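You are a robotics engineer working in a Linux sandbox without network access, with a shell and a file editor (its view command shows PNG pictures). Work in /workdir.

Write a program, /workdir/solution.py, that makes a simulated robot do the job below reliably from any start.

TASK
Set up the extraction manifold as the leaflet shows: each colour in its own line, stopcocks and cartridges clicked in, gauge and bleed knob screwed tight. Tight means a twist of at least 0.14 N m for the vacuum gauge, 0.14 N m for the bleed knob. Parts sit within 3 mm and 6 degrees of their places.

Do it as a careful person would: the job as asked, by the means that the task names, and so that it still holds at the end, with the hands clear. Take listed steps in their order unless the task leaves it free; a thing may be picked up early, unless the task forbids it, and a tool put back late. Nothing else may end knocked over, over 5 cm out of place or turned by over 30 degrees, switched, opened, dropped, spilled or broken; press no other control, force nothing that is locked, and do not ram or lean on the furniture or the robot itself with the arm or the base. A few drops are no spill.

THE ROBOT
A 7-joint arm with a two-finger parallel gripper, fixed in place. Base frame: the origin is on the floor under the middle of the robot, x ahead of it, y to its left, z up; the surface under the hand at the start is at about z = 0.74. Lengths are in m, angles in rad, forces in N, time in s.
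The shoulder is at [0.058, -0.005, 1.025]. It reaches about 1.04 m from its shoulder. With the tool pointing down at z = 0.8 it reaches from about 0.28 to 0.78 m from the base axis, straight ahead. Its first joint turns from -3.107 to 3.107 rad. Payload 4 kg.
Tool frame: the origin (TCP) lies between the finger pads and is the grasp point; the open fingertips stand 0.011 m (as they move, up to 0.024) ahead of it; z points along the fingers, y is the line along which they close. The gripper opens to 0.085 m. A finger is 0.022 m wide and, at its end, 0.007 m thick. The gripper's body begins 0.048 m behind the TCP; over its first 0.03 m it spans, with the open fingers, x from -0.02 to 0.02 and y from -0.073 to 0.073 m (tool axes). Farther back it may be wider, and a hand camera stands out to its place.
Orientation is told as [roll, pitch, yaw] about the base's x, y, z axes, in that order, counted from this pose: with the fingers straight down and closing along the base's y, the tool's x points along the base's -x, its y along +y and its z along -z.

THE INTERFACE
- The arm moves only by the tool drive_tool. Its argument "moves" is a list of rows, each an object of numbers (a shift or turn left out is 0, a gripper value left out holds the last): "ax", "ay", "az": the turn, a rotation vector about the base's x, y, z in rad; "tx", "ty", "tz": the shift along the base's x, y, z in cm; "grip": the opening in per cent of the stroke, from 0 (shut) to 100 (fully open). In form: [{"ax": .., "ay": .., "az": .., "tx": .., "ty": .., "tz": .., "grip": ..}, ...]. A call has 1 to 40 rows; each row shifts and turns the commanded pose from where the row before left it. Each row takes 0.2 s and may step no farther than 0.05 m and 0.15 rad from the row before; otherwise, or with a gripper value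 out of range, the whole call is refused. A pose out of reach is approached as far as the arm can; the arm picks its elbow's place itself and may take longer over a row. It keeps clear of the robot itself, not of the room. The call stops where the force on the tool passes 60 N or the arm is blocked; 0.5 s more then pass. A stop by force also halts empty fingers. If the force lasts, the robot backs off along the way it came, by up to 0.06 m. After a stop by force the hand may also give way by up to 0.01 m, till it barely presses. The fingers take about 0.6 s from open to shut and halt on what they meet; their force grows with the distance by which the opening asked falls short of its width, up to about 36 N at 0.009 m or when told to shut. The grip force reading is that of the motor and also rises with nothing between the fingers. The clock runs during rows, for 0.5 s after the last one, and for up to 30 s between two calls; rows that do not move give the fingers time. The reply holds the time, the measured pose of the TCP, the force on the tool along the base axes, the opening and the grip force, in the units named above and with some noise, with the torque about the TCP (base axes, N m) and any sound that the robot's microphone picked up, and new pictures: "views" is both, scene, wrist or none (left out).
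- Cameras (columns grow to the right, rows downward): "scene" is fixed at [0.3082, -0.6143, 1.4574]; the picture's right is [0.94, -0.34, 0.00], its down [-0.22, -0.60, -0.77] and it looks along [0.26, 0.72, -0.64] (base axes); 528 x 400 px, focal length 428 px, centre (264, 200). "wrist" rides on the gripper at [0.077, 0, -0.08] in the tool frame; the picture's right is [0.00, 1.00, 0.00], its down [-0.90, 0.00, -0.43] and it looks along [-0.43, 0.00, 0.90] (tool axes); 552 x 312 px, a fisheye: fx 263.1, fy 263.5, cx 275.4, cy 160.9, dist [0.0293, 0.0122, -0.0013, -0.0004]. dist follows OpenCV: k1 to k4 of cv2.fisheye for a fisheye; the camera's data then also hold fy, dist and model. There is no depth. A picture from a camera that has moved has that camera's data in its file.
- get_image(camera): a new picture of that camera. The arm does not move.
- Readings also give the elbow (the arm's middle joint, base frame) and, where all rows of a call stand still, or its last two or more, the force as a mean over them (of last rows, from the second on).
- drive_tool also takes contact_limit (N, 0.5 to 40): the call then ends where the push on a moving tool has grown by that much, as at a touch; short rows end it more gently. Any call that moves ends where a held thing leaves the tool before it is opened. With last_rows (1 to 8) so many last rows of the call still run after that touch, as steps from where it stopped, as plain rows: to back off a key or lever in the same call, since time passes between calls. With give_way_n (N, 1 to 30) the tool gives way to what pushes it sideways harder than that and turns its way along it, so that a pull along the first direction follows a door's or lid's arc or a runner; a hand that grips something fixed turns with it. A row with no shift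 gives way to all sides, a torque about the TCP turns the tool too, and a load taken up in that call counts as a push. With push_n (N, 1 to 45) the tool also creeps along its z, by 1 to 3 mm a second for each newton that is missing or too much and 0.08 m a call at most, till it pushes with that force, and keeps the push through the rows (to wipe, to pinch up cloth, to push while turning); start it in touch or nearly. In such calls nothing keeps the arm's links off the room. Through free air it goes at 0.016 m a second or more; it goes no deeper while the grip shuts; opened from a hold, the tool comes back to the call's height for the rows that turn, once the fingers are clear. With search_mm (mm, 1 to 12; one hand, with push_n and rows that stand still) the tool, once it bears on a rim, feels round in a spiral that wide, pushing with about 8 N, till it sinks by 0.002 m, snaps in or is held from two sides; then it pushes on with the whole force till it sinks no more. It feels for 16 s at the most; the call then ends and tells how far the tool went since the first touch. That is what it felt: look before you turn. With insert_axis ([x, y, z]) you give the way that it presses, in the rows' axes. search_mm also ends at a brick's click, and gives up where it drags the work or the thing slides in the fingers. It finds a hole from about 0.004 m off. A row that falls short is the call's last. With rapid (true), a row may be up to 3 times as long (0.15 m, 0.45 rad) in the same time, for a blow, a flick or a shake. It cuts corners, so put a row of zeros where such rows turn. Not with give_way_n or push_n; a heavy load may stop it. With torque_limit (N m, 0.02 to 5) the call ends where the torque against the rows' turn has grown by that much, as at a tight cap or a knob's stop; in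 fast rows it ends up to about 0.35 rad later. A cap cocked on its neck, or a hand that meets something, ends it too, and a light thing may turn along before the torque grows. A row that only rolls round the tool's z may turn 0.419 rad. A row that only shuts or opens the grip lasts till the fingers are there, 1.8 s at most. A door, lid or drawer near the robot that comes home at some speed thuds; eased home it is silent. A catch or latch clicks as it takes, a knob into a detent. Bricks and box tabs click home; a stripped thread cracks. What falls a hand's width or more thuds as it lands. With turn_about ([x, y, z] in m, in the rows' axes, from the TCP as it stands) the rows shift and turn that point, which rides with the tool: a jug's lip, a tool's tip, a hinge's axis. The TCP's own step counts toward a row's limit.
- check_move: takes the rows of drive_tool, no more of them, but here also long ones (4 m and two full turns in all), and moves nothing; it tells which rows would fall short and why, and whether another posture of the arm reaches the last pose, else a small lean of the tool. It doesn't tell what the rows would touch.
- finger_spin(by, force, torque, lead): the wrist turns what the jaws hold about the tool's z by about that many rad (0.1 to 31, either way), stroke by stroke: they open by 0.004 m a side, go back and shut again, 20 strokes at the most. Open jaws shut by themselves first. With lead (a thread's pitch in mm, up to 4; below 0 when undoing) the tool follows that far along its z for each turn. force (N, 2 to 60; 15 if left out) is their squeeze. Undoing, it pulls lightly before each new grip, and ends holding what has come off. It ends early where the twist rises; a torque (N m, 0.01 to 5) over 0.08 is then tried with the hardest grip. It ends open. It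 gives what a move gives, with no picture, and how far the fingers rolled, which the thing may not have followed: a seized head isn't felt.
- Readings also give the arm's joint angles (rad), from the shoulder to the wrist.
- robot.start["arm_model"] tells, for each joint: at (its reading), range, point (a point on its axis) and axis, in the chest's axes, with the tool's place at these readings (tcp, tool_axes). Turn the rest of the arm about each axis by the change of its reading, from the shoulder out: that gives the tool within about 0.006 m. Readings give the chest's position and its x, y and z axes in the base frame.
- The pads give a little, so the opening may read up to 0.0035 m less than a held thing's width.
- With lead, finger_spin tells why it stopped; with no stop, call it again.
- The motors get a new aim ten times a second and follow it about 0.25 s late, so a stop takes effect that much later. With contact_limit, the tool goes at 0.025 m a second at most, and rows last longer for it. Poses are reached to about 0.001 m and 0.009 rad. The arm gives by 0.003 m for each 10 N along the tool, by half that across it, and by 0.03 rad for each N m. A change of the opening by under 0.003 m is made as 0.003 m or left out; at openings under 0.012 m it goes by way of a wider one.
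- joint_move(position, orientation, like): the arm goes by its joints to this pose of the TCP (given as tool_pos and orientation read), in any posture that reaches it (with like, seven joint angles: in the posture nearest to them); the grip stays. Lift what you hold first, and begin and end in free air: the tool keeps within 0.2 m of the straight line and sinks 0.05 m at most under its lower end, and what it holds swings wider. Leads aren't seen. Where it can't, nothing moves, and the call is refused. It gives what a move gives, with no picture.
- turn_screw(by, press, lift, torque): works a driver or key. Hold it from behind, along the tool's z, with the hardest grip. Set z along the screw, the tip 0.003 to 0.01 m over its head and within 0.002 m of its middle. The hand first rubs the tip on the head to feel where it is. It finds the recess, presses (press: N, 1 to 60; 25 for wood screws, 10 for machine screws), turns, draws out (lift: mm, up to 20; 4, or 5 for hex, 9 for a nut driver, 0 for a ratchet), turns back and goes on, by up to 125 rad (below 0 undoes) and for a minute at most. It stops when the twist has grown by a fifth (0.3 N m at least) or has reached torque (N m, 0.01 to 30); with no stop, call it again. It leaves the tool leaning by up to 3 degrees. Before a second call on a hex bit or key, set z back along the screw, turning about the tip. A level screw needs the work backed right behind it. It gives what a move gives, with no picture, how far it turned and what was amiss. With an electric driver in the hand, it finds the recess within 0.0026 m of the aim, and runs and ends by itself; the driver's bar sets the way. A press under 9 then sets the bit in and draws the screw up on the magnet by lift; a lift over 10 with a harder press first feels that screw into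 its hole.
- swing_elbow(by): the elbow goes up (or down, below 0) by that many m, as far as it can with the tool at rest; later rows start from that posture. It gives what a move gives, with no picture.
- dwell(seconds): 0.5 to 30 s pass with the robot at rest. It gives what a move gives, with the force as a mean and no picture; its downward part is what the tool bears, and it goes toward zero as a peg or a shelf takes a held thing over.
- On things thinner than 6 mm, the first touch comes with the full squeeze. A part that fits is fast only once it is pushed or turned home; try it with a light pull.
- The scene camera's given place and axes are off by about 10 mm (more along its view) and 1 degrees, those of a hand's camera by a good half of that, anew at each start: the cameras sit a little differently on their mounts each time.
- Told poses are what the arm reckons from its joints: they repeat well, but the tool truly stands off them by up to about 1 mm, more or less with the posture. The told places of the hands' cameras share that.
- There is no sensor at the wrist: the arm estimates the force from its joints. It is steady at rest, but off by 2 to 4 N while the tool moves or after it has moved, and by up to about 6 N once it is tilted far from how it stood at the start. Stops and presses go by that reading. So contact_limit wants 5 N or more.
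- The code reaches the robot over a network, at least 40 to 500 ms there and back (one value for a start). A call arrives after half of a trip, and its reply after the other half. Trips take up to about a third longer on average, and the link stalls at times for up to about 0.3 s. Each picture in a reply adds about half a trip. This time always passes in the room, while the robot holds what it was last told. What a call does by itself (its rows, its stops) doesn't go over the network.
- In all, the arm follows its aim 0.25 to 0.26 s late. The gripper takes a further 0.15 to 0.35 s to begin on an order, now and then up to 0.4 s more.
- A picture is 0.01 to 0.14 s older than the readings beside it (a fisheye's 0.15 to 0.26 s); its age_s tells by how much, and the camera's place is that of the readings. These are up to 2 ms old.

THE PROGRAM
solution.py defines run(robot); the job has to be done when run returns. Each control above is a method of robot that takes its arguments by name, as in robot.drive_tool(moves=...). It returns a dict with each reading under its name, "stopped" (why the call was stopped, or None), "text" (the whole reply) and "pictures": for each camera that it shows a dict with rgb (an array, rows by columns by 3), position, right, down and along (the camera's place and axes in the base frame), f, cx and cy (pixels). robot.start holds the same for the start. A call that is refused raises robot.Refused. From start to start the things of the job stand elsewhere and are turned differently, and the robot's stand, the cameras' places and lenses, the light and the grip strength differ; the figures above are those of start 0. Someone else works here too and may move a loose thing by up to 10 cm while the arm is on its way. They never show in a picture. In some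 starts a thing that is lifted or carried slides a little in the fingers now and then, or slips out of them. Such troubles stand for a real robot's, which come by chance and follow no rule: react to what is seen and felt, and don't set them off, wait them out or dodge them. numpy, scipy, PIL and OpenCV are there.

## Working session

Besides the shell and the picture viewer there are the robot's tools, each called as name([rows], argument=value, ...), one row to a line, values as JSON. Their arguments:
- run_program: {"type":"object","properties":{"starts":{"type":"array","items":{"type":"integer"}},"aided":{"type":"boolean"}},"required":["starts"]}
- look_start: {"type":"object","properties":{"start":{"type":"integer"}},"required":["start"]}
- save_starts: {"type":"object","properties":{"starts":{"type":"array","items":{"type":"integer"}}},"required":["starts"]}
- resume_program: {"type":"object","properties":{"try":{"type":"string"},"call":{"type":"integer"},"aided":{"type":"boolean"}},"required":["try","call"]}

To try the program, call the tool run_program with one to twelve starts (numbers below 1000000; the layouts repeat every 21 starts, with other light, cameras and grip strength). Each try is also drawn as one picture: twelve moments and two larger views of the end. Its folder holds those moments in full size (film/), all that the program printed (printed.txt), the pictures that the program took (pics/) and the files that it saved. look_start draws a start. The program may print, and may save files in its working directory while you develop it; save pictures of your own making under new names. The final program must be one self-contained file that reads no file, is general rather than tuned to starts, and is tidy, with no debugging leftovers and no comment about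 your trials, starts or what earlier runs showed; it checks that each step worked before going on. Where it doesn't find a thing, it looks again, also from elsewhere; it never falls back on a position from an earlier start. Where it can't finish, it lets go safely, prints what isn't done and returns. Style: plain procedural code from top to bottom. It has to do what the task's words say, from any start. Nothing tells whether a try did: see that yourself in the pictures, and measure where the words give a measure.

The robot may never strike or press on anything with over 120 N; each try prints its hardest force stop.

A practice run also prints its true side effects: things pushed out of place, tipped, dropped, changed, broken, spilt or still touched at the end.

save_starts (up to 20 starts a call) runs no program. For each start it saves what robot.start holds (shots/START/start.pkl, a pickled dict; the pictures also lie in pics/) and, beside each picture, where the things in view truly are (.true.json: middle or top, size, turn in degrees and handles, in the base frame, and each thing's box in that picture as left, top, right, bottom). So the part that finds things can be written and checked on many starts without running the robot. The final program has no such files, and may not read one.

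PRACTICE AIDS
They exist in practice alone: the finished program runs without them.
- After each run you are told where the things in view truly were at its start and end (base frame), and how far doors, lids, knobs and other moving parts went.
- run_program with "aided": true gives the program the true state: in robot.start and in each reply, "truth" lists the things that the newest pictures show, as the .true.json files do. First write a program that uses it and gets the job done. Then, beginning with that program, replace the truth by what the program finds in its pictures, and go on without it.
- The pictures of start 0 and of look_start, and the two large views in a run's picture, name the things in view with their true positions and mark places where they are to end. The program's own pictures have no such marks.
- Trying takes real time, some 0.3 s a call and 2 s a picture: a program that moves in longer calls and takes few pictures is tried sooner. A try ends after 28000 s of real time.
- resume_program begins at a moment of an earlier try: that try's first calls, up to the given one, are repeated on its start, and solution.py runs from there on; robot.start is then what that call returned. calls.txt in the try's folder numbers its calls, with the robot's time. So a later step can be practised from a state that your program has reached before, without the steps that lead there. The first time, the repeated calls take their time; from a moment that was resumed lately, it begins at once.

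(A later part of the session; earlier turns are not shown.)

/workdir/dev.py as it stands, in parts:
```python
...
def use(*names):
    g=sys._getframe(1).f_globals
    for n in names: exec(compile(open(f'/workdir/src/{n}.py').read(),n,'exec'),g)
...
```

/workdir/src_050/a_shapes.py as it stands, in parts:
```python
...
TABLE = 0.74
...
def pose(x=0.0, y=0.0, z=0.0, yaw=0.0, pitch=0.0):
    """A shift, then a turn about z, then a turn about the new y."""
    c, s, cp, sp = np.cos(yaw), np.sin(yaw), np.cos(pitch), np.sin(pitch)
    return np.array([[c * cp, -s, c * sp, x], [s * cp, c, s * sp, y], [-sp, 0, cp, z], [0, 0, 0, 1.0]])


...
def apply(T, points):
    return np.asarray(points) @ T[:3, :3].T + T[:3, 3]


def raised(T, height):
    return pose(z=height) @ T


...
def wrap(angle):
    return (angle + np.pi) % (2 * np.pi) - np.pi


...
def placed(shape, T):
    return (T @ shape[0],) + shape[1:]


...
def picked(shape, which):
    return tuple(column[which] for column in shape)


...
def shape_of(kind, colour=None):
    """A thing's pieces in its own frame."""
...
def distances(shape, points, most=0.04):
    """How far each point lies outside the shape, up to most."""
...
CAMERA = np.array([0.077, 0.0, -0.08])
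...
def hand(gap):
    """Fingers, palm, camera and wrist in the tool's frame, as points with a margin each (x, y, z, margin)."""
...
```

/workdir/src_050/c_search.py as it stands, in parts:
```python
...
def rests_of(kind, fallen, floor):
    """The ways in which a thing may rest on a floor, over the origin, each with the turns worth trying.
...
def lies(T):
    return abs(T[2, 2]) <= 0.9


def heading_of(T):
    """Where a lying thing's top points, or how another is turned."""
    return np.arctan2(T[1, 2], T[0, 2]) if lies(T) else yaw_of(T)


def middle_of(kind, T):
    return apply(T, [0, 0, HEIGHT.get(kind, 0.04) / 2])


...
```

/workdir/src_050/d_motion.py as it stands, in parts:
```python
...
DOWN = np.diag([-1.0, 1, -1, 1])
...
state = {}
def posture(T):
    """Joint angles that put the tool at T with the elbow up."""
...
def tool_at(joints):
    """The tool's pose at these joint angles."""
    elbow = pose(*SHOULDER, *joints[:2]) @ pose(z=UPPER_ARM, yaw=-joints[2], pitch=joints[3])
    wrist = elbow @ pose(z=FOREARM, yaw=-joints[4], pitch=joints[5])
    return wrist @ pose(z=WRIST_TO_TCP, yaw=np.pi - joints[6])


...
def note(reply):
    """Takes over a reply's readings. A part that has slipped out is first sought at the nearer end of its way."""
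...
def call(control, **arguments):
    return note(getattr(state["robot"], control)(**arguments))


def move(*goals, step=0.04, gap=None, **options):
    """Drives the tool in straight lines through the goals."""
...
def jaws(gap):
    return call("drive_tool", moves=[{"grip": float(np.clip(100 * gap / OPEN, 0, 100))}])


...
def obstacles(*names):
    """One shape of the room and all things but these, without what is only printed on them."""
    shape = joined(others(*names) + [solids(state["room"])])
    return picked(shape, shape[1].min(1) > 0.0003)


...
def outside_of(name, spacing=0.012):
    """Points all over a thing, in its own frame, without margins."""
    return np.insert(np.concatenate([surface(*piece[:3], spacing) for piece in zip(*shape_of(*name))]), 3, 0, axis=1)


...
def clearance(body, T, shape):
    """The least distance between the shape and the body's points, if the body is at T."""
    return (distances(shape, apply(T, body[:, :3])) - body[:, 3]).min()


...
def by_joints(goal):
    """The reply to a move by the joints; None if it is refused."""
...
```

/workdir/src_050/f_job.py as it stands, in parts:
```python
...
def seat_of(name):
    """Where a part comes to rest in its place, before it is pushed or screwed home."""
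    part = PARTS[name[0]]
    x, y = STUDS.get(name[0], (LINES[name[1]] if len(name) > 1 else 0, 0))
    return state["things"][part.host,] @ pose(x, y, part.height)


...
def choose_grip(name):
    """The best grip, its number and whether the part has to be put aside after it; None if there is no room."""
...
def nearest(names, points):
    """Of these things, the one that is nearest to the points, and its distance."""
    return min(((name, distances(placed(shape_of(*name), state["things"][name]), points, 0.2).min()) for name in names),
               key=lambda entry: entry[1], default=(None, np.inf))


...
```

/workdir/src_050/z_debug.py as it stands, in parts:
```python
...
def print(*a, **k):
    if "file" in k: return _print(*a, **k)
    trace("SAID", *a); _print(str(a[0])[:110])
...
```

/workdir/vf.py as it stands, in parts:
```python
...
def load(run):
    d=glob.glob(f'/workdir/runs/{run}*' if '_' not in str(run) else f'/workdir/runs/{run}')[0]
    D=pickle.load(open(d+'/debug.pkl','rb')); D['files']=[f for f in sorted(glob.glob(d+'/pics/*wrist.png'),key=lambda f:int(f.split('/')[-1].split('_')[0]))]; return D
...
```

```bash
cd /workdir && cat runs/054_start3012/log.txt | cut -c1-330
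```

```text
[501 1801s cpu0] at [ 0.48 -0.16  0.87] [-0.42  0.51 -0.01  1.82 -0.12  0.76  1.04] 0.045 [(array([0.47, 0.21, 0.76]), 0), (array([0.47, 0.03, 0.76]), 0), (array([ 0.65, -0.19,  0.76]), 0), (array([ 0.41, -0.15,  0.76]), 0)]
[504 1814s cpu0] up 0.050 [-0.42  0.43 -0.01  1.75 -0.11  0.91  1.03] [ 0.25  0.51  0.04  2.01  1.04  0.94 -2.34] 1813.000 model 0.074 [(array([0.47, 0.21, 0.76]), 0), (array([0.47, 0.03, 0.76]), 0), (array([ 0.65, -0.19,  0.76]), 0), (array([ 0.41, -0.15,  0.76]), 0)]
[507 1827s cpu0] back [(array([0.47, 0.21, 0.76]), 0), (array([0.47, 0.03, 0.76]), 0), (array([ 0.65, -0.19,  0.76]), 0), (array([ 0.41, -0.15,  0.76]), 0)]
[510 1840s cpu1] up 0.030 [-0.43  0.46 -0.02  1.78 -0.11  0.84  1.03] [ 0.24  0.55  0.03  2.02  1.07  0.92 -2.4 ] 1839.300 model 0.054 [(array([0.47, 0.21, 0.76]), 0), (array([0.47, 0.03, 0.76]), 0), (array([ 0.65, -0.19,  0.76]), 0), (array([ 0.41, -0.15,  0.76]), 0)]
[513 1853s cpu1] back [(array([0.47, 0.21, 0.76]), 0), (array([0.47, 0.03, 0.76]), 0), (array([ 0.65, -0.19,  0.76]), 0), (array([ 0.41, -0.15,  0.76]), 0)]
[516 1867s cpu1] up 0.020 [-0.41  0.48 -0.    1.79 -0.12  0.82  1.04] [ 0.24  0.57  0.02  2.03  1.1   0.9  -2.43] 1865.900 model 0.045 [(array([0.47, 0.21, 0.76]), 0), (array([0.47, 0.03, 0.76]), 0), (array([ 0.65, -0.19,  0.76]), 0), (array([ 0.41, -0.15,  0.76]), 0)]
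[519 1880s cpu1] back [(array([0.47, 0.21, 0.76]), 0), (array([0.47, 0.03, 0.76]), 0), (array([ 0.65, -0.19,  0.76]), 0), (array([ 0.41, -0.15,  0.76]), 0)]
[522 1894s cpu1] up 0.010 [-0.42  0.49 -0.02  1.8  -0.11  0.79  1.04] [ 0.24  0.6   0.03  2.04  1.12  0.88 -2.47] 1892.600 model 0.035 [(array([0.47, 0.21, 0.76]), 0), (array([0.47, 0.03, 0.76]), 0), (array([ 0.65, -0.19,  0.76]), 0), (array([ 0.41, -0.15,  0.76]), 0)]
[525 1907s cpu1] back [(array([0.47, 0.21, 0.76]), 0), (array([0.47, 0.03, 0.76]), 0), (array([ 0.65, -0.19,  0.76]), 0), (array([ 0.41, -0.15,  0.76]), 0)]
[528 1921s cpu1] up 0.000 [-0.42  0.51 -0.01  1.82 -0.13  0.76  1.05] [ 0.23  0.62  0.    2.04  1.14  0.89 -2.51] 1919.700 model 0.025 [(array([0.47, 0.21, 0.76]), 0), (array([0.47, 0.03, 0.76]), 0), (array([ 0.65, -0.19,  0.76]), 0), (array([ 0.44, -0.2 ,  0.76]), 90)]
[531 1934s cpu1] back [(array([0.47, 0.21, 0.76]), 0), (array([0.47, 0.03, 0.76]), 0), (array([ 0.65, -0.19,  0.76]), 0), (array([ 0.44, -0.2 ,  0.76]), 90)]
[531 1934s cpu1] END pics 11
```

```bash
cd /workdir && cat > t63.py <<'E'
from dev import *
use('c_search','d_motion')
q0,q1=np.array([-0.42,0.51,-0.01,1.82,-0.13,0.76,1.05]),np.array([0.2267,0.6225,0,2.0442,1.1462,0.8905,-2.5126])
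top=np.array([0.415,-0.15,0.788]); H=hand(0.045)[:,:3]
for s in np.linspace(0,1,21):
    T=tool_at(q0+s*(q1-q0)); pts=apply(T,H); i=np.linalg.norm(pts-top,axis=1).argmin()
    print('%.2f'%s,T[:3,3].round(3),'z',T[:3,2].round(2),'cam',apply(T,CAMERA).round(3),'cup top in tool',apply(inverse(T),top).round(3),'nearest',H[i].round(3))
E
python3 t63.py; ls runs/054_start3012/film; cat runs/054_start3012/calls.txt | tail -12 | tr '\n' ';'
```

```text
0.00 [ 0.484 -0.154  0.868] z [ 0.09  0.06 -0.99] cam [ 0.543 -0.119  0.956] cup top in tool [-0.066 -0.039  0.074] nearest [-0.011 -0.03   0.022]
0.05 [ 0.475 -0.149  0.862] z [ 0.05  0.04 -1.  ] cam [ 0.541 -0.119  0.946] cup top in tool [-0.059 -0.024  0.071] nearest [-0.011 -0.022  0.022]
0.10 [ 0.466 -0.146  0.856] z [ 0.01  0.   -1.  ] cam [ 0.538 -0.12   0.937] cup top in tool [-0.05  -0.013  0.068] nearest [-0.011 -0.022  0.022]
0.15 [ 0.458 -0.143  0.852] z [-0.03 -0.03 -1.  ] cam [ 0.535 -0.122  0.929] cup top in tool [-0.041 -0.005  0.065] nearest [-0.011 -0.022  0.022]
0.20 [ 0.451 -0.142  0.848] z [-0.06 -0.07 -1.  ] cam [ 0.532 -0.125  0.922] cup top in tool [-0.032 -0.001  0.062] nearest [-0.011 -0.022  0.022]
0.25 [ 0.444 -0.141  0.845] z [-0.09 -0.11 -0.99] cam [ 0.528 -0.129  0.917] cup top in tool [-0.024  0.001  0.06 ] nearest [-0.011  0.022  0.022]
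0.30 [ 0.439 -0.141  0.843] z [-0.11 -0.16 -0.98] cam [ 0.524 -0.133  0.914] cup top in tool [-0.018  0.001  0.058] nearest [-0.011  0.022  0.022]
0.35 [ 0.435 -0.141  0.841] z [-0.12 -0.2  -0.97] cam [ 0.52  -0.138  0.912] cup top in tool [-0.013 -0.001  0.056] nearest [-0.011 -0.022  0.022]
0.40 [ 0.432 -0.142  0.84 ] z [-0.13 -0.25 -0.96] cam [ 0.517 -0.142  0.912] cup top in tool [-0.011 -0.003  0.054] nearest [-0.011 -0.022  0.022]
0.45 [ 0.43  -0.144  0.84 ] z [-0.14 -0.3  -0.94] cam [ 0.513 -0.146  0.913] cup top in tool [-0.01  -0.007  0.053] nearest [-0.011 -0.022  0.022]
0.50 [ 0.429 -0.145  0.841] z [-0.14 -0.34 -0.93] cam [ 0.51  -0.15   0.917] cup top in tool [-0.012 -0.009  0.053] nearest [-0.011 -0.022  0.022]
0.55 [ 0.43  -0.146  0.842] z [-0.13 -0.39 -0.91] cam [ 0.507 -0.153  0.921] cup top in tool [-0.016 -0.011  0.053] nearest [-0.011 -0.022  0.022]
0.60 [ 0.432 -0.147  0.844] z [-0.12 -0.44 -0.89] cam [ 0.505 -0.155  0.927] cup top in tool [-0.021 -0.012  0.053] nearest [-0.011 -0.022  0.022]
0.65 [ 0.436 -0.147  0.846] z [-0.1  -0.48 -0.87] cam [ 0.503 -0.155  0.934] cup top in tool [-0.028 -0.01   0.053] nearest [-0.011 -0.022  0.022]
0.70 [ 0.44  -0.147  0.848] z [-0.08 -0.52 -0.85] cam [ 0.5   -0.155  0.941] cup top in tool [-0.036 -0.006  0.054] nearest [-0.011 -0.022  0.022]
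0.75 [ 0.446 -0.147  0.851] z [-0.05 -0.56 -0.83] cam [ 0.498 -0.153  0.949] cup top in tool [-0.043  0.002  0.056] nearest [-0.011  0.022  0.022]
0.80 [ 0.453 -0.145  0.854] z [-0.02 -0.6  -0.8 ] cam [ 0.497 -0.149  0.956] cup top in tool [-0.05   0.012  0.057] nearest [-0.011  0.022  0.022]
0.85 [ 0.461 -0.142  0.857] z [ 0.02 -0.63 -0.78] cam [ 0.495 -0.145  0.963] cup top in tool [-0.055  0.025  0.058] nearest [-0.011  0.026  0.022]
0.90 [ 0.47  -0.138  0.861] z [ 0.07 -0.65 -0.76] cam [ 0.493 -0.139  0.97 ] cup top in tool [-0.057  0.04   0.059] nearest [-0.011  0.03   0.022]
0.95 [ 0.479 -0.133  0.865] z [ 0.11 -0.67 -0.73] cam [ 0.491 -0.132  0.975] cup top in tool [-0.057  0.058  0.061] nearest [-0.011  0.03   0.022]
1.00 [ 0.489 -0.126  0.869] z [ 0.16 -0.69 -0.71] cam [ 0.489 -0.124  0.98 ] cup top in tool [-0.053  0.078  0.061] nearest [-0.011  0.03   0.022]
00_0s.png
01_44s.png
02_130s.png
03_219s.png
04_322s.png
05_457s.png
06_570s.png
07_811s.png
08_1171s.png
09_1453s.png
10_1712s.png
11_1934s.png
596 1881.5 s drive_tool;597 1892.6 s joint_move;598 1893.8 s drive_tool;599 1895.2 s drive_tool;600 1905.7 s joint_move;601 1906.7 s drive_tool;602 1908.4 s drive_tool;603 1919.7 s joint_move;604 1920.8 s drive_tool;605 1922.5 s drive_tool;606 1933.0 s joint_move;607 1934.0 s drive_tool;
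```

View /workdir/runs/054_start3012/film.png

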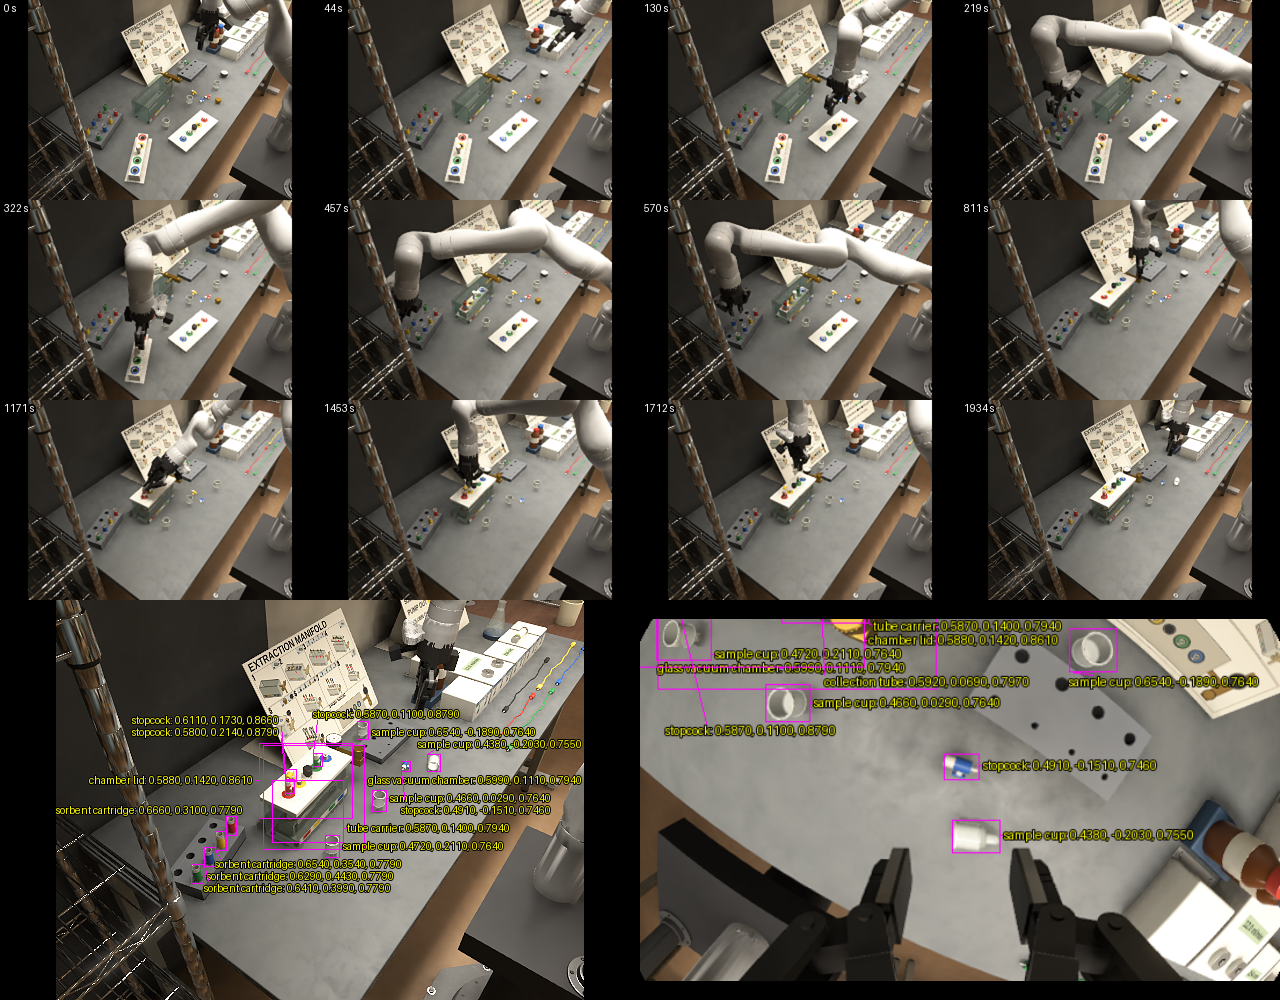

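```bash
cd /workdir && cat src/a_shapes.py src/d_motion.py | grep -v '#DBG' > solution.py && cat >> solution.py <<'E'

def run(robot):
    state.update(robot=robot, things={}, on={}, held=None); note(robot.start)
    q1=np.array([-0.6,0.3,0,1.6,0.9,1.1,-2.6])
    T=tool_at(q1); print(state["joints"], T[:3,3])
    r=by_joints(T); print(r["text"]); print(r.keys())
E
```

```text
(no output)
```

run_program(starts=[0], aided=true)

```text
start 0: the program ran to its end; ended at 15 s after 1 calls; force stops 0; side effects: none; picture: runs/055_start0/film.png
truly, at the start (base frame, m): glass vacuum chamber middle [0.71, 0.253, 0.794], turned -5.0 degrees; tube carrier middle [0.412, 0.443, 0.783], turned 34.0 degrees; chamber lid middle [0.4, 0.221, 0.76], turned -104.0 degrees; collection tube middle [0.609, 0.431, 0.784], turned -91.0 degrees; sample cup middle [0.482, -0.249, 0.764], turned -78.0 degrees; collection tube middle [0.611, 0.523, 0.784], turned -91.0 degrees; sample cup middle [0.357, -0.059, 0.764], turned -176.0 degrees; collection tube middle [0.608, 0.385, 0.784], turned -91.0 degrees; sample cup middle [0.507, 0.013, 0.764], turned 62.0 degrees; collection tube middle [0.61, 0.477, 0.784], turned -91.0 degrees; sample cup middle [0.597, -0.285, 0.764], turned 108.0 degrees; stopcock middle [0.662, -0.04, 0.746], turned -13.0 degrees; sorbent cartridge middle [0.56, 0.386, 0.779], turned -91.0 degrees; stopcock middle [0.599, 0.015, 0.746], turned 122.0 degrees; sorbent cartridge middle [0.561, 0.432, 0.779], turned -91.0 degrees; stopcock middle [0.615, -0.225, 0.746], turned -94.0 degrees
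truly, at the end (base frame, m): glass vacuum chamber middle [0.71, 0.253, 0.794], turned -5.0 degrees; tube carrier middle [0.412, 0.443, 0.783], turned 34.0 degrees; chamber lid middle [0.4, 0.221, 0.76], turned -104.0 degrees; sample cup middle [0.482, -0.249, 0.764], turned -78.0 degrees; sample cup middle [0.357, -0.059, 0.764], turned -176.0 degrees; sample cup middle [0.597, -0.285, 0.764], turned 108.0 degrees; stopcock middle [0.662, -0.04, 0.746], turned -13.0 degrees; stopcock middle [0.599, 0.015, 0.746], turned 122.0 degrees; stopcock middle [0.615, -0.225, 0.746], turned -94.0 degrees; stopcock middle [0.465, -0.187, 0.746], turned -85.0 degrees; black tube end middle [0.38, -0.473, 0.746], turned -175.0 degrees; green tube end middle [0.3, -0.291, 0.746], turned -175.0 degrees; red tube end middle [0.34, -0.28, 0.746], turned -175.0 degrees
[-0.379  0.424 -1.07   1.585  0.382  1.361  2.414] [ 0.35005874 -0.46022915  1.11743126]
clock: 15.2
tool_pos: [0.3497, -0.4605, 1.1179]
orientation: [-0.742, 0.414, 0.157]
ft_force: [-1.5, -1.5, 3.0]
torque: [0.41, -0.11, 0.19]
finger_gap: 0.0853
grip_force: 0.0
joint angles: [-0.565, 0.298, 0.056, 1.597, 0.874, 1.087, -2.571]
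elbow: [0.1618, -0.0708, 1.427]
chest position: [-0.0, 0.0001, 1.0248]
chest axes: [[1.0, 0.0, 0.0], [0.0, 1.0, 0.0], [0.0, 0.0, 1.0]]
dict_keys(['stopped', 'text', 'clock', 'tool_pos', 'orientation', 'ft_force', 'torque', 'finger_gap', 'grip_force', 'joint angles', 'elbow', 'chest position', 'chest axes', 'truth', 'pictures'])
```

```bash
cd /workdir && ls runs/055_start0/film; cat runs/055_start0/calls.txt
```

```text
00_0s.png
01_0s.png
02_0s.png
03_15s.png
04_15s.png
05_15s.png
06_15s.png
07_15s.png
08_15s.png
09_15s.png
10_15s.png
11_15s.png
1 15.2 s joint_move
```

```bash
cd /workdir && cat > t63.py <<'E'
from dev import *
use('c_search','d_motion')
cup=placed(shape_of('cup'),pose(0.415,-0.15,TABLE)); H=hand(0.045)[:,:3]
for q0,q1 in (([-0.42,0.51,-0.01,1.82,-0.13,0.76,1.05],[0.2267,0.6225,0,2.0442,1.1462,0.8905,-2.5126]),([-0.42,0.49,-0.02,1.8,-0.11,0.79,1.04],[0.24,0.6,0.03,2.04,1.12,0.88,-2.47])):
    q0,q1=np.array(q0),np.array(q1); d=q1-q0
    for nm,f in (('linear',lambda s:q0+s*d),('same speed',lambda s:q0+np.clip(d,-s*abs(d).max(),s*abs(d).max()))):
        r=[(distances(cup,apply(tool_at(f(s)),H),0.2).min(),tool_at(f(s))[2,3],s) for s in np.linspace(0,1,101)]
        print(nm,np.round(min(r),3),'lowest',min(x[1] for x in r))
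E
python3 t63.py
```

```text
linear [0.026 0.842 0.54 ] lowest 0.8402676322469835
same speed [0.011 0.825 0.02 ] lowest 0.8044452445757463
linear [0.036 0.852 0.53 ] lowest 0.8517297344031238
same speed [0.004 0.821 0.03 ] lowest 0.810432746413647
```

```bash
cd /workdir && cat src/a_shapes.py src/d_motion.py | grep -v '#DBG' > solution.py && cat >> solution.py <<'E'

def run(robot):
    np.set_printoptions(precision=3,suppress=True,linewidth=200)
    state.update(robot=robot, things={}, on={}, held=None); note(robot.start); jaws(0.045)
    A=tool_at(np.array([-0.22,0.51,0,1.82,-0.13,0.76,1.05])); B=tool_at(np.array([0.4267,0.6225,0,2.0442,1.1462,0.8905,-2.5126]))
    for z in (0.83,0.82,0.81,0.80,0.79):
        by_joints(raised(A,0.06)); move(raised(A,z-A[2,3])); q0=state["joints"]; t0=call("drive_tool",moves=[{}])["clock"]
        G=raised(B,z-B[2,3]); r=by_joints(G); q1=posture(G)
        print(z,"to",q1,"at",state["joints"],"share",(state["joints"]-q0)/(q1-q0),state["tool"][:3,3],round(r["clock"]-t0,1),r["stopped"]) if r else print(z,"refused")
        move(raised(state["tool"],0.1))
E
```

```text
(no output)
```

run_program(starts=[0], aided=true)

```text
start 0: the program ran to its end; ended at 118 s after 26 calls; force stops 0; side effects: none; picture: runs/056_start0/film.png
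truly, at the start (base frame, m): glass vacuum chamber middle [0.71, 0.253, 0.794], turned -5.0 degrees; tube carrier middle [0.412, 0.443, 0.783], turned 34.0 degrees; chamber lid middle [0.4, 0.221, 0.76], turned -104.0 degrees; collection tube middle [0.609, 0.431, 0.784], turned -91.0 degrees; sample cup middle [0.482, -0.249, 0.764], turned -78.0 degrees; collection tube middle [0.611, 0.523, 0.784], turned -91.0 degrees; sample cup middle [0.357, -0.059, 0.764], turned -176.0 degrees; collection tube middle [0.608, 0.385, 0.784], turned -91.0 degrees; sample cup middle [0.507, 0.013, 0.764], turned 62.0 degrees; collection tube middle [0.61, 0.477, 0.784], turned -91.0 degrees; sample cup middle [0.597, -0.285, 0.764], turned 108.0 degrees; stopcock middle [0.662, -0.04, 0.746], turned -13.0 degrees; sorbent cartridge middle [0.56, 0.386, 0.779], turned -91.0 degrees; stopcock middle [0.599, 0.015, 0.746], turned 122.0 degrees; sorbent cartridge middle [0.561, 0.432, 0.779], turned -91.0 degrees; stopcock middle [0.615, -0.225, 0.746], turned -94.0 degrees
truly, at the end (base frame, m): glass vacuum chamber middle [0.71, 0.253, 0.794], turned -5.0 degrees; tube carrier middle [0.412, 0.443, 0.783], turned 34.0 degrees; chamber lid middle [0.4, 0.221, 0.76], turned -104.0 degrees; collection tube middle [0.609, 0.431, 0.784], turned -91.0 degrees; sample cup middle [0.482, -0.249, 0.764], turned -78.0 degrees; collection tube middle [0.611, 0.523, 0.784], turned -91.0 degrees; sample cup middle [0.357, -0.059, 0.764], turned -176.0 degrees; sample cup middle [0.512, 0.036, 0.754], turned 89.0 degrees; collection tube middle [0.61, 0.477, 0.784], turned -91.0 degrees; sample cup middle [0.597, -0.285, 0.764], turned 108.0 degrees; stopcock middle [0.662, -0.04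, 0.746], turned -13.0 degrees; stopcock middle [0.606, 0.026, 0.746], turned 100.0 degrees; stopcock middle [0.615, -0.225, 0.746], turned -94.0 degrees; stopcock middle [0.465, -0.187, 0.746], turned -85.0 degrees; vacuum gauge middle [0.41, 0.026, 0.754], turned 79.0 degrees; bleed knob middle [0.429, -0.066, 0.753], turned -21.0 degrees
0.83 to [ 0.427  0.717  0.     2.058  1.231  0.85  -2.644] at [ 0.454  0.716  0.042  2.056  1.21   0.826 -2.618] share [1.04  0.994 1.955 0.988 0.984 0.881 0.993] [ 0.505 -0.038  0.83 ] 11.4 None
0.82 to [ 0.427  0.742  0.     2.06   1.254  0.841 -2.678] at [ 0.426  0.744  0.003  2.059  1.255  0.838 -2.672] share [0.999 1.014 1.081 0.995 1.001 0.985 0.998] [ 0.506 -0.038  0.82 ] 11.6 None
0.81 to [ 0.427  0.768  0.     2.061  1.276  0.833 -2.712] at [ 0.443  0.768  0.03   2.058  1.264  0.813 -2.695] share [1.024 1.003 2.    0.986 0.991 0.912 0.996] [ 0.506 -0.038  0.809] 11.7 None
0.8 to [ 0.427  0.793  0.     2.061  1.299  0.826 -2.745] at [ 0.442  0.791  0.026  2.061  1.288  0.808 -2.733] share [1.022 0.985 1.553 1.003 0.993 0.929 0.997] [ 0.505 -0.038  0.8  ] 11.7 None
0.79 to [ 0.427  0.819  0.     2.06  -1.821 -0.82   0.364] at [ 0.431  0.817  0.012  2.065 -1.815 -0.808  0.363] share [1.006 0.986 1.245 1.032 0.997 0.991 1.001] [ 0.506 -0.038  0.79 ] 6.4 None
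```

```bash
cd /workdir && cat src/a_shapes.py src/d_motion.py | grep -v '#DBG' > solution.py && cat >> solution.py <<'E'

def run(robot):
    np.set_printoptions(precision=3,suppress=True,linewidth=200)
    state.update(robot=robot, things={}, on={}, held=None); note(robot.start); jaws(0.045)
    qa,qb=np.array([-0.17,0.51,0,1.82,-0.13,0.76,1.05]),np.array([0.4767,0.6225,0,2.0442,1.1462,0.8905,-2.5126])
    A,B=tool_at(qa),tool_at(qb)
    def jm(G,q):
        try: return call("joint_move",position=G[:3,3].tolist(),orientation=Rotation.from_matrix((G@DOWN)[:3,:3]).as_euler("xyz").tolist(),like=q.tolist())
        except robot.Refused as e: print("refused",e)
    move(raised(state["tool"],0.06))
    for z in (0.795,0.785,0.778,0.772):
        jm(raised(A,0.06),qa); move(raised(A,z-A[2,3])); q0=state["joints"]; t0=call("drive_tool",moves=[{}])["clock"]
        G=raised(B,z-B[2,3]); r=jm(G,qb); q1=posture(G)
        if q1[5]<0: q1[4:]=wrap(q1[4]+np.pi),-q1[5],wrap(q1[6]+np.pi)
        if r: print(z,"from",q0,"to",q1,"at",state["joints"],"share",(state["joints"]-q0)/(q1-q0),state["tool"][:3,3],round(r["clock"]-t0,1),r["stopped"],"linear low",min(tool_at(q0+s*(q1-q0))[2,3] for s in np.linspace(0,1,21)))
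        move(raised(state["tool"],0.1))
E
```

```text
(no output)
```

resume_program(try="051_start3012", call=576)

```text
start 3012: the program ran to its end; ended at 1900 s after 22 calls; force stops 0; side effects: none; picture: runs/057_start3012/film.png
truly, at the start (base frame, m): glass vacuum chamber middle [0.6, 0.111, 0.794], turned -86.0 degrees; tube carrier middle [0.461, 0.4, 0.783], turned 119.0 degrees; chamber lid middle [0.363, 0.16, 0.76], turned 83.0 degrees; collection tube middle [0.7, 0.367, 0.784], turned -74.0 degrees; sample cup middle [0.472, 0.211, 0.764], turned -10.0 degrees; collection tube middle [0.675, 0.456, 0.784], turned -74.0 degrees; sample cup middle [0.466, 0.029, 0.764], turned 34.0 degrees; collection tube middle [0.712, 0.323, 0.784], turned -74.0 degrees; sample cup middle [0.654, -0.189, 0.764], turned -175.0 degrees; collection tube middle [0.687, 0.412, 0.784], turned -74.0 degrees; sample cup middle [0.415, -0.15, 0.764], turned -173.0 degrees; stopcock middle [0.416, -0.067, 0.746], turned 155.0 degrees; sorbent cartridge middle [0.666, 0.31, 0.779], turned -74.0 degrees; stopcock middle [0.486, -0.052, 0.746], turned 76.0 degrees; sorbent cartridge middle [0.654, 0.354, 0.779], turned -74.0 degrees; stopcock middle [0.656, -0.259, 0.746], turned 91.0 degrees
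truly, at the end (base frame, m): glass vacuum chamber middle [0.673, 0.025, 0.788], turned -128.0 degrees; tube carrier middle [0.695, 0.046, 0.785], turned -128.0 degrees; chamber lid middle [0.747, 0.007, 0.796], turned -128.0 degrees; collection tube middle [0.742, 0.101, 0.778], turned 102.0 degrees; sample cup middle [0.472, 0.211, 0.764], turned -10.0 degrees; collection tube middle [0.717, 0.069, 0.782], turned 105.0 degrees; sample cup middle [0.489, 0.057, 0.754], turned -67.0 degrees; collection tube middle [0.678, 0.019, 0.787], turned -160.0 degrees; sample cup middle [0.654, -0.189, 0.764], turned -175.0 degrees; collection tube middle [0.653, -0.012, 0.79], turned 21.0 degrees; sample cup middle [0.415, -0.15, 0.764], turned -173.0 degrees; sorbent cartridge middle [0.666, 0.31, 0.779], turned -74.0 degrees; sorbent cartridge middle [0.654, 0.354, 0.779], turned -74.0 degrees; sorbent cartridge middle [0.629, 0.443, 0.779], turned -74.0 degrees; stopcock middle [0.491, -0.151, 0.746], turned -167.0 degrees; sorbent cartridge middle [0.641, 0.399, 0.779], turned -74.0 degrees
0.795 from [-0.274  0.656 -0.148  1.88   0.005  0.555  0.942] to [ 0.477  0.806  0.     2.06   1.31   0.823 -2.762] at [ 0.62   0.81   0.206  2.066  1.222  0.682 -2.695] share [1.191 1.025 2.392 1.033 0.933 0.474 0.982] [ 0.507 -0.016  0.795] 11.5 None linear low 0.76552779448507
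0.785 from [-0.281  0.677 -0.155  1.887  0.012  0.527  0.941] to [ 0.477  0.832  0.     2.059  1.332  0.817 -2.794] at [ 0.618  0.836  0.204  2.065  1.248  0.675 -2.737] share [1.186 1.024 2.316 1.036 0.936 0.511 0.985] [ 0.507 -0.016  0.785] 11.7 None linear low 0.7551993254394588
0.778 from [-0.278  0.693 -0.148  1.89   0.002  0.51   0.956] to [ 0.477  0.85   0.     2.057  1.348  0.813 -2.817] at [ 0.679  0.866  0.29   2.07   1.223  0.609 -2.73 ] share [1.268 1.099 2.959 1.076 0.907 0.327 0.977] [ 0.505 -0.017  0.777] 11.6 None linear low 0.74794775066818
0.772 from [-0.272  0.703 -0.145  1.894  0.005  0.49   0.948] to [ 0.477  0.866  0.     2.056  1.361  0.81  -2.836] at [ 0.689  0.885  0.302  2.061  1.216  0.599 -2.738] share [1.284 1.115 3.083 1.033 0.893 0.341 0.974] [ 0.507 -0.016  0.771] 11.7 None linear low 0.7423651798006553
```

```bash
cd /workdir && cat src/a_shapes.py src/d_motion.py | grep -v '#DBG' > solution.py && cat >> solution.py <<'E'

def run(robot):
    np.set_printoptions(precision=3,suppress=True,linewidth=200)
    state.update(robot=robot, things={}, on={}, held=None); note(robot.start); jaws(0.045)
    A=tool_at(np.array([-0.42,0.51,-0.01,1.82,-0.13,0.76,1.05])); B=tool_at(np.array([0.2267,0.6225,0,2.0442,1.1462,0.8905,-2.5126]))
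    def cup():
        t=min((t for t in call("drive_tool",moves=[{}],views="wrist")["truth"] if "cup" in t["name"]),key=lambda t:np.hypot(t["centre"][0]-0.415,t["centre"][1]+0.15)); return np.array(t["centre"]),t["tilt"]
    for up in (0.01,0.005,0,-0.005,-0.01,-0.015,-0.02,-0.025,-0.03):
        by_joints(raised(A,0.08)); move(raised(A,up)); q=state["joints"]
        by_joints(raised(B,up))
        low=min(distances(placed(shape_of("cup"),pose(0.415,-0.15,TABLE)),apply(tool_at(q+s*(state["joints"]-q)),hand(0.045)[:,:3]),0.2).min() for s in np.linspace(0,1,41))
        c=cup(); print(up,"model %.3f"%low,*c); move(raised(B,0.08))
        if c[1]>30: break
E
```

```text
(no output)
```

run_program(starts=[9,30], aided=true)

```text
start 9: the program ran to its end; ended at 216 s after 46 calls; force stops 0; side effects: none; picture: runs/058_start9/film.png
truly, at the start (base frame, m): glass vacuum chamber middle [0.6, 0.111, 0.794], turned -86.0 degrees; tube carrier middle [0.461, 0.4, 0.783], turned 119.0 degrees; chamber lid middle [0.363, 0.16, 0.76], turned 83.0 degrees; collection tube middle [0.7, 0.367, 0.784], turned -74.0 degrees; sample cup middle [0.472, 0.211, 0.764], turned -10.0 degrees; collection tube middle [0.675, 0.456, 0.784], turned -74.0 degrees; sample cup middle [0.466, 0.029, 0.764], turned 34.0 degrees; collection tube middle [0.712, 0.323, 0.784], turned -74.0 degrees; sample cup middle [0.654, -0.189, 0.764], turned -175.0 degrees; collection tube middle [0.687, 0.412, 0.784], turned -74.0 degrees; sample cup middle [0.415, -0.15, 0.764], turned -173.0 degrees; stopcock middle [0.416, -0.067, 0.746], turned 155.0 degrees; sorbent cartridge middle [0.666, 0.31, 0.779], turned -74.0 degrees; stopcock middle [0.486, -0.052, 0.746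], turned 76.0 degrees; sorbent cartridge middle [0.654, 0.354, 0.779], turned -74.0 degrees; stopcock middle [0.656, -0.259, 0.746], turned 91.0 degrees
truly, at the end (base frame, m): glass vacuum chamber middle [0.6, 0.111, 0.794], turned -86.0 degrees; tube carrier middle [0.461, 0.4, 0.783], turned 119.0 degrees; chamber lid middle [0.363, 0.16, 0.76], turned 83.0 degrees; collection tube middle [0.7, 0.367, 0.784], turned -74.0 degrees; sample cup middle [0.472, 0.211, 0.764], turned -10.0 degrees; collection tube middle [0.675, 0.456, 0.784], turned -74.0 degrees; sample cup middle [0.466, 0.029, 0.764], turned 34.0 degrees; sample cup middle [0.654, -0.189, 0.764], turned -175.0 degrees; collection tube middle [0.687, 0.412, 0.784], turned -74.0 degrees; sample cup middle [0.415, -0.15, 0.764], turned -173.0 degrees; stopcock middle [0.416, -0.067, 0.746], turned 155.0 degrees; sorbent cartridge middle [0.666, 0.31, 0.779], turned -74.0 degrees; stopcock middle [0.486, -0.052, 0.746], turned 76.0 degrees; sorbent cartridge middle [0.654, 0.354, 0.779], turned -74.0 degrees; stopcock middle [0.656, -0.259, 0.746], turned 91.0 degrees; sorbent cartridge middle [0.629, 0.443, 0.779], turned -74.0 degrees
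0.01 model 0.035 [ 0.415 -0.15   0.764] 0
0.005 model 0.030 [ 0.415 -0.15   0.764] 0
0 model 0.026 [ 0.415 -0.15   0.764] 0
-0.005 model 0.021 [ 0.415 -0.15   0.764] 0
-0.01 model 0.015 [ 0.415 -0.15   0.764] 0
-0.015 model 0.011 [ 0.415 -0.15   0.764] 0
-0.02 model 0.008 [ 0.415 -0.15   0.764] 0
-0.025 model 0.006 [ 0.415 -0.15   0.764] 0
-0.03 model 0.006 [ 0.415 -0.15   0.764] 0

start 30: the program ran to its end; ended at 226 s after 46 calls; force stops 0; side effects: none; picture: runs/058_start30/film.png
truly, at the start (base frame, m): glass vacuum chamber middle [0.6, 0.111, 0.794], turned -86.0 degrees; tube carrier middle [0.461, 0.4, 0.783], turned 119.0 degrees; chamber lid middle [0.363, 0.16, 0.76], turned 83.0 degrees; collection tube middle [0.7, 0.367, 0.784], turned -74.0 degrees; sample cup middle [0.472, 0.211, 0.764], turned -10.0 degrees; collection tube middle [0.675, 0.456, 0.784], turned -74.0 degrees; sample cup middle [0.466, 0.029, 0.764], turned 34.0 degrees; collection tube middle [0.712, 0.323, 0.784], turned -74.0 degrees; sample cup middle [0.654, -0.189, 0.764], turned -175.0 degrees; collection tube middle [0.687, 0.412, 0.784], turned -74.0 degrees; sample cup middle [0.415, -0.15, 0.764], turned -173.0 degrees; stopcock middle [0.416, -0.067, 0.746], turned 155.0 degrees; sorbent cartridge middle [0.666, 0.31, 0.779], turned -74.0 degrees; stopcock middle [0.486, -0.052, 0.746], turned 76.0 degrees; sorbent cartridge middle [0.654, 0.354, 0.779], turned -74.0 degrees; stopcock middle [0.656, -0.259, 0.746], turned 91.0 degrees
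truly, at the end (base frame, m): glass vacuum chamber middle [0.6, 0.111, 0.794], turned -86.0 degrees; tube carrier middle [0.461, 0.4, 0.783], turned 119.0 degrees; chamber lid middle [0.363, 0.16, 0.76], turned 83.0 degrees; collection tube middle [0.7, 0.367, 0.784], turned -74.0 degrees; sample cup middle [0.472, 0.211, 0.764], turned -10.0 degrees; collection tube middle [0.675, 0.456, 0.784], turned -74.0 degrees; sample cup middle [0.466, 0.029, 0.764], turned 34.0 degrees; collection tube middle [0.712, 0.323, 0.784], turned -74.0 degrees; sample cup middle [0.654, -0.189, 0.764], turned -175.0 degrees; collection tube middle [0.687, 0.412, 0.784], turned -74.0 degrees; sample cup middle [0.415, -0.15, 0.764], turned -173.0 degrees; stopcock middle [0.416, -0.067, 0.746], turned 155.0 degrees; sorbent cartridge middle [0.666, 0.31, 0.779], turned -74.0 degrees; stopcock middle [0.486, -0.052, 0.746], turned 76.0 degrees; sorbent cartridge middle [0.654, 0.354, 0.779], turned -74.0 degrees; stopcock middle [0.656, -0.259, 0.746], turned 91.0 degrees
0.01 model 0.034 [ 0.415 -0.15   0.764] 0
0.005 model 0.030 [ 0.415 -0.15   0.764] 0
0 model 0.025 [ 0.415 -0.15   0.764] 0
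-0.005 model 0.020 [ 0.415 -0.15   0.764] 0
-0.01 model 0.017 [ 0.415 -0.15   0.764] 0
-0.015 model 0.011 [ 0.415 -0.15   0.764] 0
-0.02 model 0.009 [ 0.415 -0.15   0.764] 0
-0.025 model 0.007 [ 0.415 -0.15   0.764] 0
-0.03 model 0.006 [ 0.415 -0.15   0.764] 0
```

```bash
cd /workdir
cat > t64.py <<'E'
# t64.py KIND N : how many fallen parts have no grip
from dev import *
use('c_search','d_motion','e_things','f_job')
def trace(*a): pass
kind,N=sys.argv[1],int(sys.argv[2]); rng=np.random.default_rng(int(sys.argv[3]) if len(sys.argv)>3 else 0); out=[]; t0=time.time()
def cases(kind,N):
  for d in sorted(glob.glob('runs/050_*')):
    D=pickle.load(open(d+'/debug.pkl','rb'))
    snaps=[pickle.loads(s) for s in D['snaps'].values()]; snaps=[x for x in snaps if x[0][0][0]==kind]
    for i in range(N):
        steps,s=pickle.loads(pickle.dumps(snaps[rng.integers(len(snaps))])); state.update(s); name=steps[0]; state['on'].pop(name,None)
        shape=obstacles(name); standing=picked(shape,shape[0][:,2,3]>TABLE); body=outside_of(name,0.004)
        a,b=state['things'][name][:2,3],seat_of(name)[:2,3]
        rests=[r for r,_ in rests_of(kind,False,TABLE) if lies(r)]
        for _ in range(200):
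            p=a+(b-a)*rng.random()**2+rng.normal(0,0.015,2); T=pose(*p,yaw=rng.uniform(0,6.28))@rests[rng.integers(len(rests))]
            if clearance(body,T,standing)>0.002: break
        way=rng.uniform(0,6.28); hit=False
        for k in range(int(rng.exponential(0.07)/0.002)):
            T2=pose(0.002*np.cos(way),0.002*np.sin(way))@T
            if clearance(body,T2,standing)<0.001+0.004*rng.random(): hit=True; break
            T=T2
        if T[0,3]<state['area'][0][0]-0.01: continue
        state['things'][name]=T
        yield d,name,T,hit
if __name__=='__main__':
  for d,name,T,hit in cases(kind,N):
    c=choose_grip(name)
    near,dist=nearest([n for n in state['things'] if n!=name and n[0] not in('carrier','lid') and n not in state['on']],middle_of(kind,T)[None])
    out.append((hit,c is None,near[0],c and c[2]))
    if c is None: print(d[-4:],name,middle_of(kind,T)[:2].round(3),int(np.degrees(heading_of(T))),near,'%.3f'%dist,'in chamber frame',apply(inverse(state['things']['chamber',]),middle_of(kind,T))[:2].round(3))
  print(kind,len(out),'hit',sum(o[0] for o in out),'no grip',collections.Counter(o[2] for o in out if o[1]),'aside',sum(bool(o[3]) for o in out),time.time()-t0)
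E
(python3 t64.py cup 20 > /tmp/a.txt &  python3 t64.py stopcock 12 > /tmp/b.txt; wait); cat /tmp/a.txt /tmp/b.txt
```

```text
2014 ('cup', 1) [ 0.602 -0.141] -1 ('holder',) 0.044 in chamber frame [ 0.211 -0.005]
2014 ('cup', 3) [ 0.563 -0.144] -32 ('holder',) 0.040 in chamber frame [ 0.215 -0.044]
2014 ('cup', 2) [ 0.634 -0.108] -27 ('chamber',) 0.027 in chamber frame [0.178 0.026]
2014 ('cup', 1) [ 0.577 -0.089] 153 ('chamber',) 0.026 in chamber frame [ 0.159 -0.031]
2014 ('cup', 2) [ 0.631 -0.107] -163 ('chamber',) 0.024 in chamber frame [0.177 0.024]
2014 ('cup', 2) [ 0.695 -0.145] 0 ('leaflet',) 0.029 in chamber frame [0.214 0.088]
2021 ('cup', 3) [ 0.701 -0.19 ] -71 ('leaflet',) 0.020 in chamber frame [-0.232 -0.106]
2021 ('cup', 0) [ 0.58  -0.074] -155 ('chamber',) 0.020 in chamber frame [-0.128  0.026]
2021 ('cup', 1) [ 0.701 -0.393] 48 ('leaflet',) 0.029 in chamber frame [-0.435 -0.124]
2021 ('cup', 2) [ 0.545 -0.05 ] 138 ('chamber',) 0.017 in chamber frame [-0.107  0.062]
2030 ('cup', 3) [ 0.486 -0.196] -14 ('holder',) 0.061 in chamber frame [ 0.237 -0.017]
2039 ('cup', 3) [ 0.576 -0.266] -125 ('holder',) 0.019 in chamber frame [ 0.406 -0.048]
2039 ('cup', 1) [ 0.575 -0.192] -118 ('holder',) 0.019 in chamber frame [ 0.331 -0.049]
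2039 ('cup', 0) [ 0.649 -0.041] -17 ('chamber',) 0.025 in chamber frame [0.18  0.023]
2039 ('cup', 3) [ 0.604 -0.011] -122 ('chamber',) 0.019 in chamber frame [ 0.151 -0.022]
2050 ('cup', 1) [0.709 0.01 ] -77 ('leaflet',) 0.024 in chamber frame [0.147 0.149]
2050 ('cup', 1) [0.638 0.036] -119 ('chamber',) 0.037 in chamber frame [0.122 0.079]
2050 ('cup', 1) [0.585 0.024] -123 ('chamber',) 0.026 in chamber frame [0.134 0.026]
2050 ('cup', 0) [0.551 0.029] -147 ('chamber',) 0.021 in chamber frame [ 0.129 -0.008]
2050 ('cup', 2) [ 0.545 -0.374] 157 ('apparatus',) 0.027 in chamber frame [ 0.533 -0.013]
2086 ('cup', 1) [0.639 0.011] 8 ('chamber',) 0.021 in chamber frame [-0.129 -0.018]
2086 ('cup', 0) [ 0.52  -0.065] -72 ('holder',) 0.026 in chamber frame [-0.195  0.107]
2086 ('cup', 0) [ 0.518 -0.027] -91 ('holder',) 0.028 in chamber frame [-0.156  0.105]
2086 ('cup', 1) [ 0.663 -0.042] -1 ('holder',) 0.028 in chamber frame [-0.185 -0.037]
2086 ('cup', 1) [ 0.653 -0.077] -71 ('holder',) 0.018 in chamber frame [-0.218 -0.025]
2088 ('cup', 0) [ 0.691 -0.23 ] 91 ('leaflet',) 0.018 in chamber frame [0.378 0.078]
2088 ('cup', 0) [ 0.657 -0.182] 79 ('holder',) 0.024 in chamber frame [0.328 0.048]
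2088 ('cup', 2) [0.528 0.048] -129 ('chamber',) 0.021 in chamber frame [ 0.089 -0.066]
2088 ('cup', 0) [ 0.606 -0.05 ] 20 ('chamber',) 0.028 in chamber frame [0.192 0.005]
2088 ('cup', 1) [0.496 0.171] -60 ('chamber',) 0.045 in chamber frame [-0.035 -0.089]
2098 ('cup', 0) [ 0.667 -0.112] 159 ('chamber',) 0.051 in chamber frame [0.18 0.06]
2098 ('cup', 0) [ 0.672 -0.051] -59 ('chamber',) 0.022 in chamber frame [0.118 0.064]
2098 ('cup', 0) [ 0.651 -0.102] 145 ('chamber',) 0.041 in chamber frame [0.17  0.044]
2098 ('cup', 0) [ 0.697 -0.078] -54 ('leaflet',) 0.024 in chamber frame [0.145 0.09 ]
2098 ('cup', 2) [ 0.557 -0.189] -114 ('holder',) 0.017 in chamber frame [ 0.259 -0.048]
2098 ('cup', 0) [ 0.677 -0.127] -160 ('leaflet',) 0.044 in chamber frame [0.194 0.071]
2102 ('cup', 0) [0.656 0.013] -176 ('chamber',) 0.018 in chamber frame [0.126 0.029]
2102 ('cup', 0) [ 0.653 -0.046] 140 ('chamber',) 0.032 in chamber frame [0.185 0.027]
2102 ('cup', 3) [0.567 0.024] -97 ('chamber',) 0.017 in chamber frame [ 0.116 -0.06 ]
2110 ('cup', 0) [0.499 0.013] 138 ('chamber',) 0.031 in chamber frame [ 0.156 -0.036]
2110 ('cup', 0) [ 0.512 -0.022] -37 ('chamber',) 0.028 in chamber frame [ 0.189 -0.016]
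2110 ('cup', 0) [ 0.538 -0.234] 102 ('holder',) 0.018 in chamber frame [0.391 0.051]
2110 ('cup', 0) [ 0.516 -0.011] 141 ('chamber',) 0.017 in chamber frame [ 0.177 -0.014]
2116 ('cup', 0) [ 0.688 -0.103] 140 ('leaflet',) 0.025 in chamber frame [0.193 0.112]
2116 ('cup', 1) [ 0.604 -0.145] -14 ('holder',) 0.026 in chamber frame [0.237 0.03 ]
2116 ('cup', 1) [ 0.538 -0.132] 151 ('holder',) 0.040 in chamber frame [ 0.227 -0.036]
2123 ('cup', 2) [ 0.577 -0.302] -57 ('holder',) 0.020 in chamber frame [ 0.454 -0.031]
2123 ('cup', 3) [0.558 0.069] -106 ('chamber',) 0.018 in chamber frame [ 0.084 -0.063]
2123 ('cup', 3) [ 0.628 -0.063] 150 ('chamber',) 0.049 in chamber frame [0.213 0.012]
2123 ('cup', 2) [ 0.576 -0.2  ] 120 ('holder',) 0.019 in chamber frame [ 0.352 -0.035]
2123 ('cup', 0) [ 0.66  -0.024] -145 ('chamber',) 0.039 in chamber frame [0.173 0.042]
2123 ('cup', 0) [0.676 0.003] -153 ('chamber',) 0.039 in chamber frame [0.145 0.058]
2123 ('cup', 0) [ 0.704 -0.307] 63 ('holder',) 0.022 in chamber frame [0.454 0.096]
cup 238 hit 73 no grip Counter({'chamber': 27, 'holder': 17, 'leaflet': 8, 'apparatus': 1}) aside 94 18.653450965881348
2030 ('stopcock', 2) [ 0.51  -0.114] -150 ('chamber',) 0.012 in chamber frame [ 0.151 -0.015]
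2039 ('stopcock', 2) [ 0.654 -0.022] -164 ('chamber',) 0.023 in chamber frame [0.161 0.028]
2039 ('stopcock', 2) [0.751 0.028] 55 ('leaflet',) 0.018 in chamber frame [0.11  0.125]
2050 ('stopcock', 2) [0.54  0.037] -26 ('chamber',) 0.014 in chamber frame [ 0.122 -0.02 ]
2050 ('stopcock', 0) [ 0.656 -0.008] -161 ('cup', 1) 0.019 in chamber frame [0.166 0.097]
2088 ('stopcock', 2) [ 0.614 -0.018] -61 ('chamber',) 0.011 in chamber frame [0.162 0.016]
2088 ('stopcock', 2) [0.591 0.013] 113 ('chamber',) 0.021 in chamber frame [ 0.129 -0.006]
stopcock 143 hit 46 no grip Counter({'chamber': 5, 'leaflet': 1, 'cup': 1}) aside 104 63.476670265197754
```

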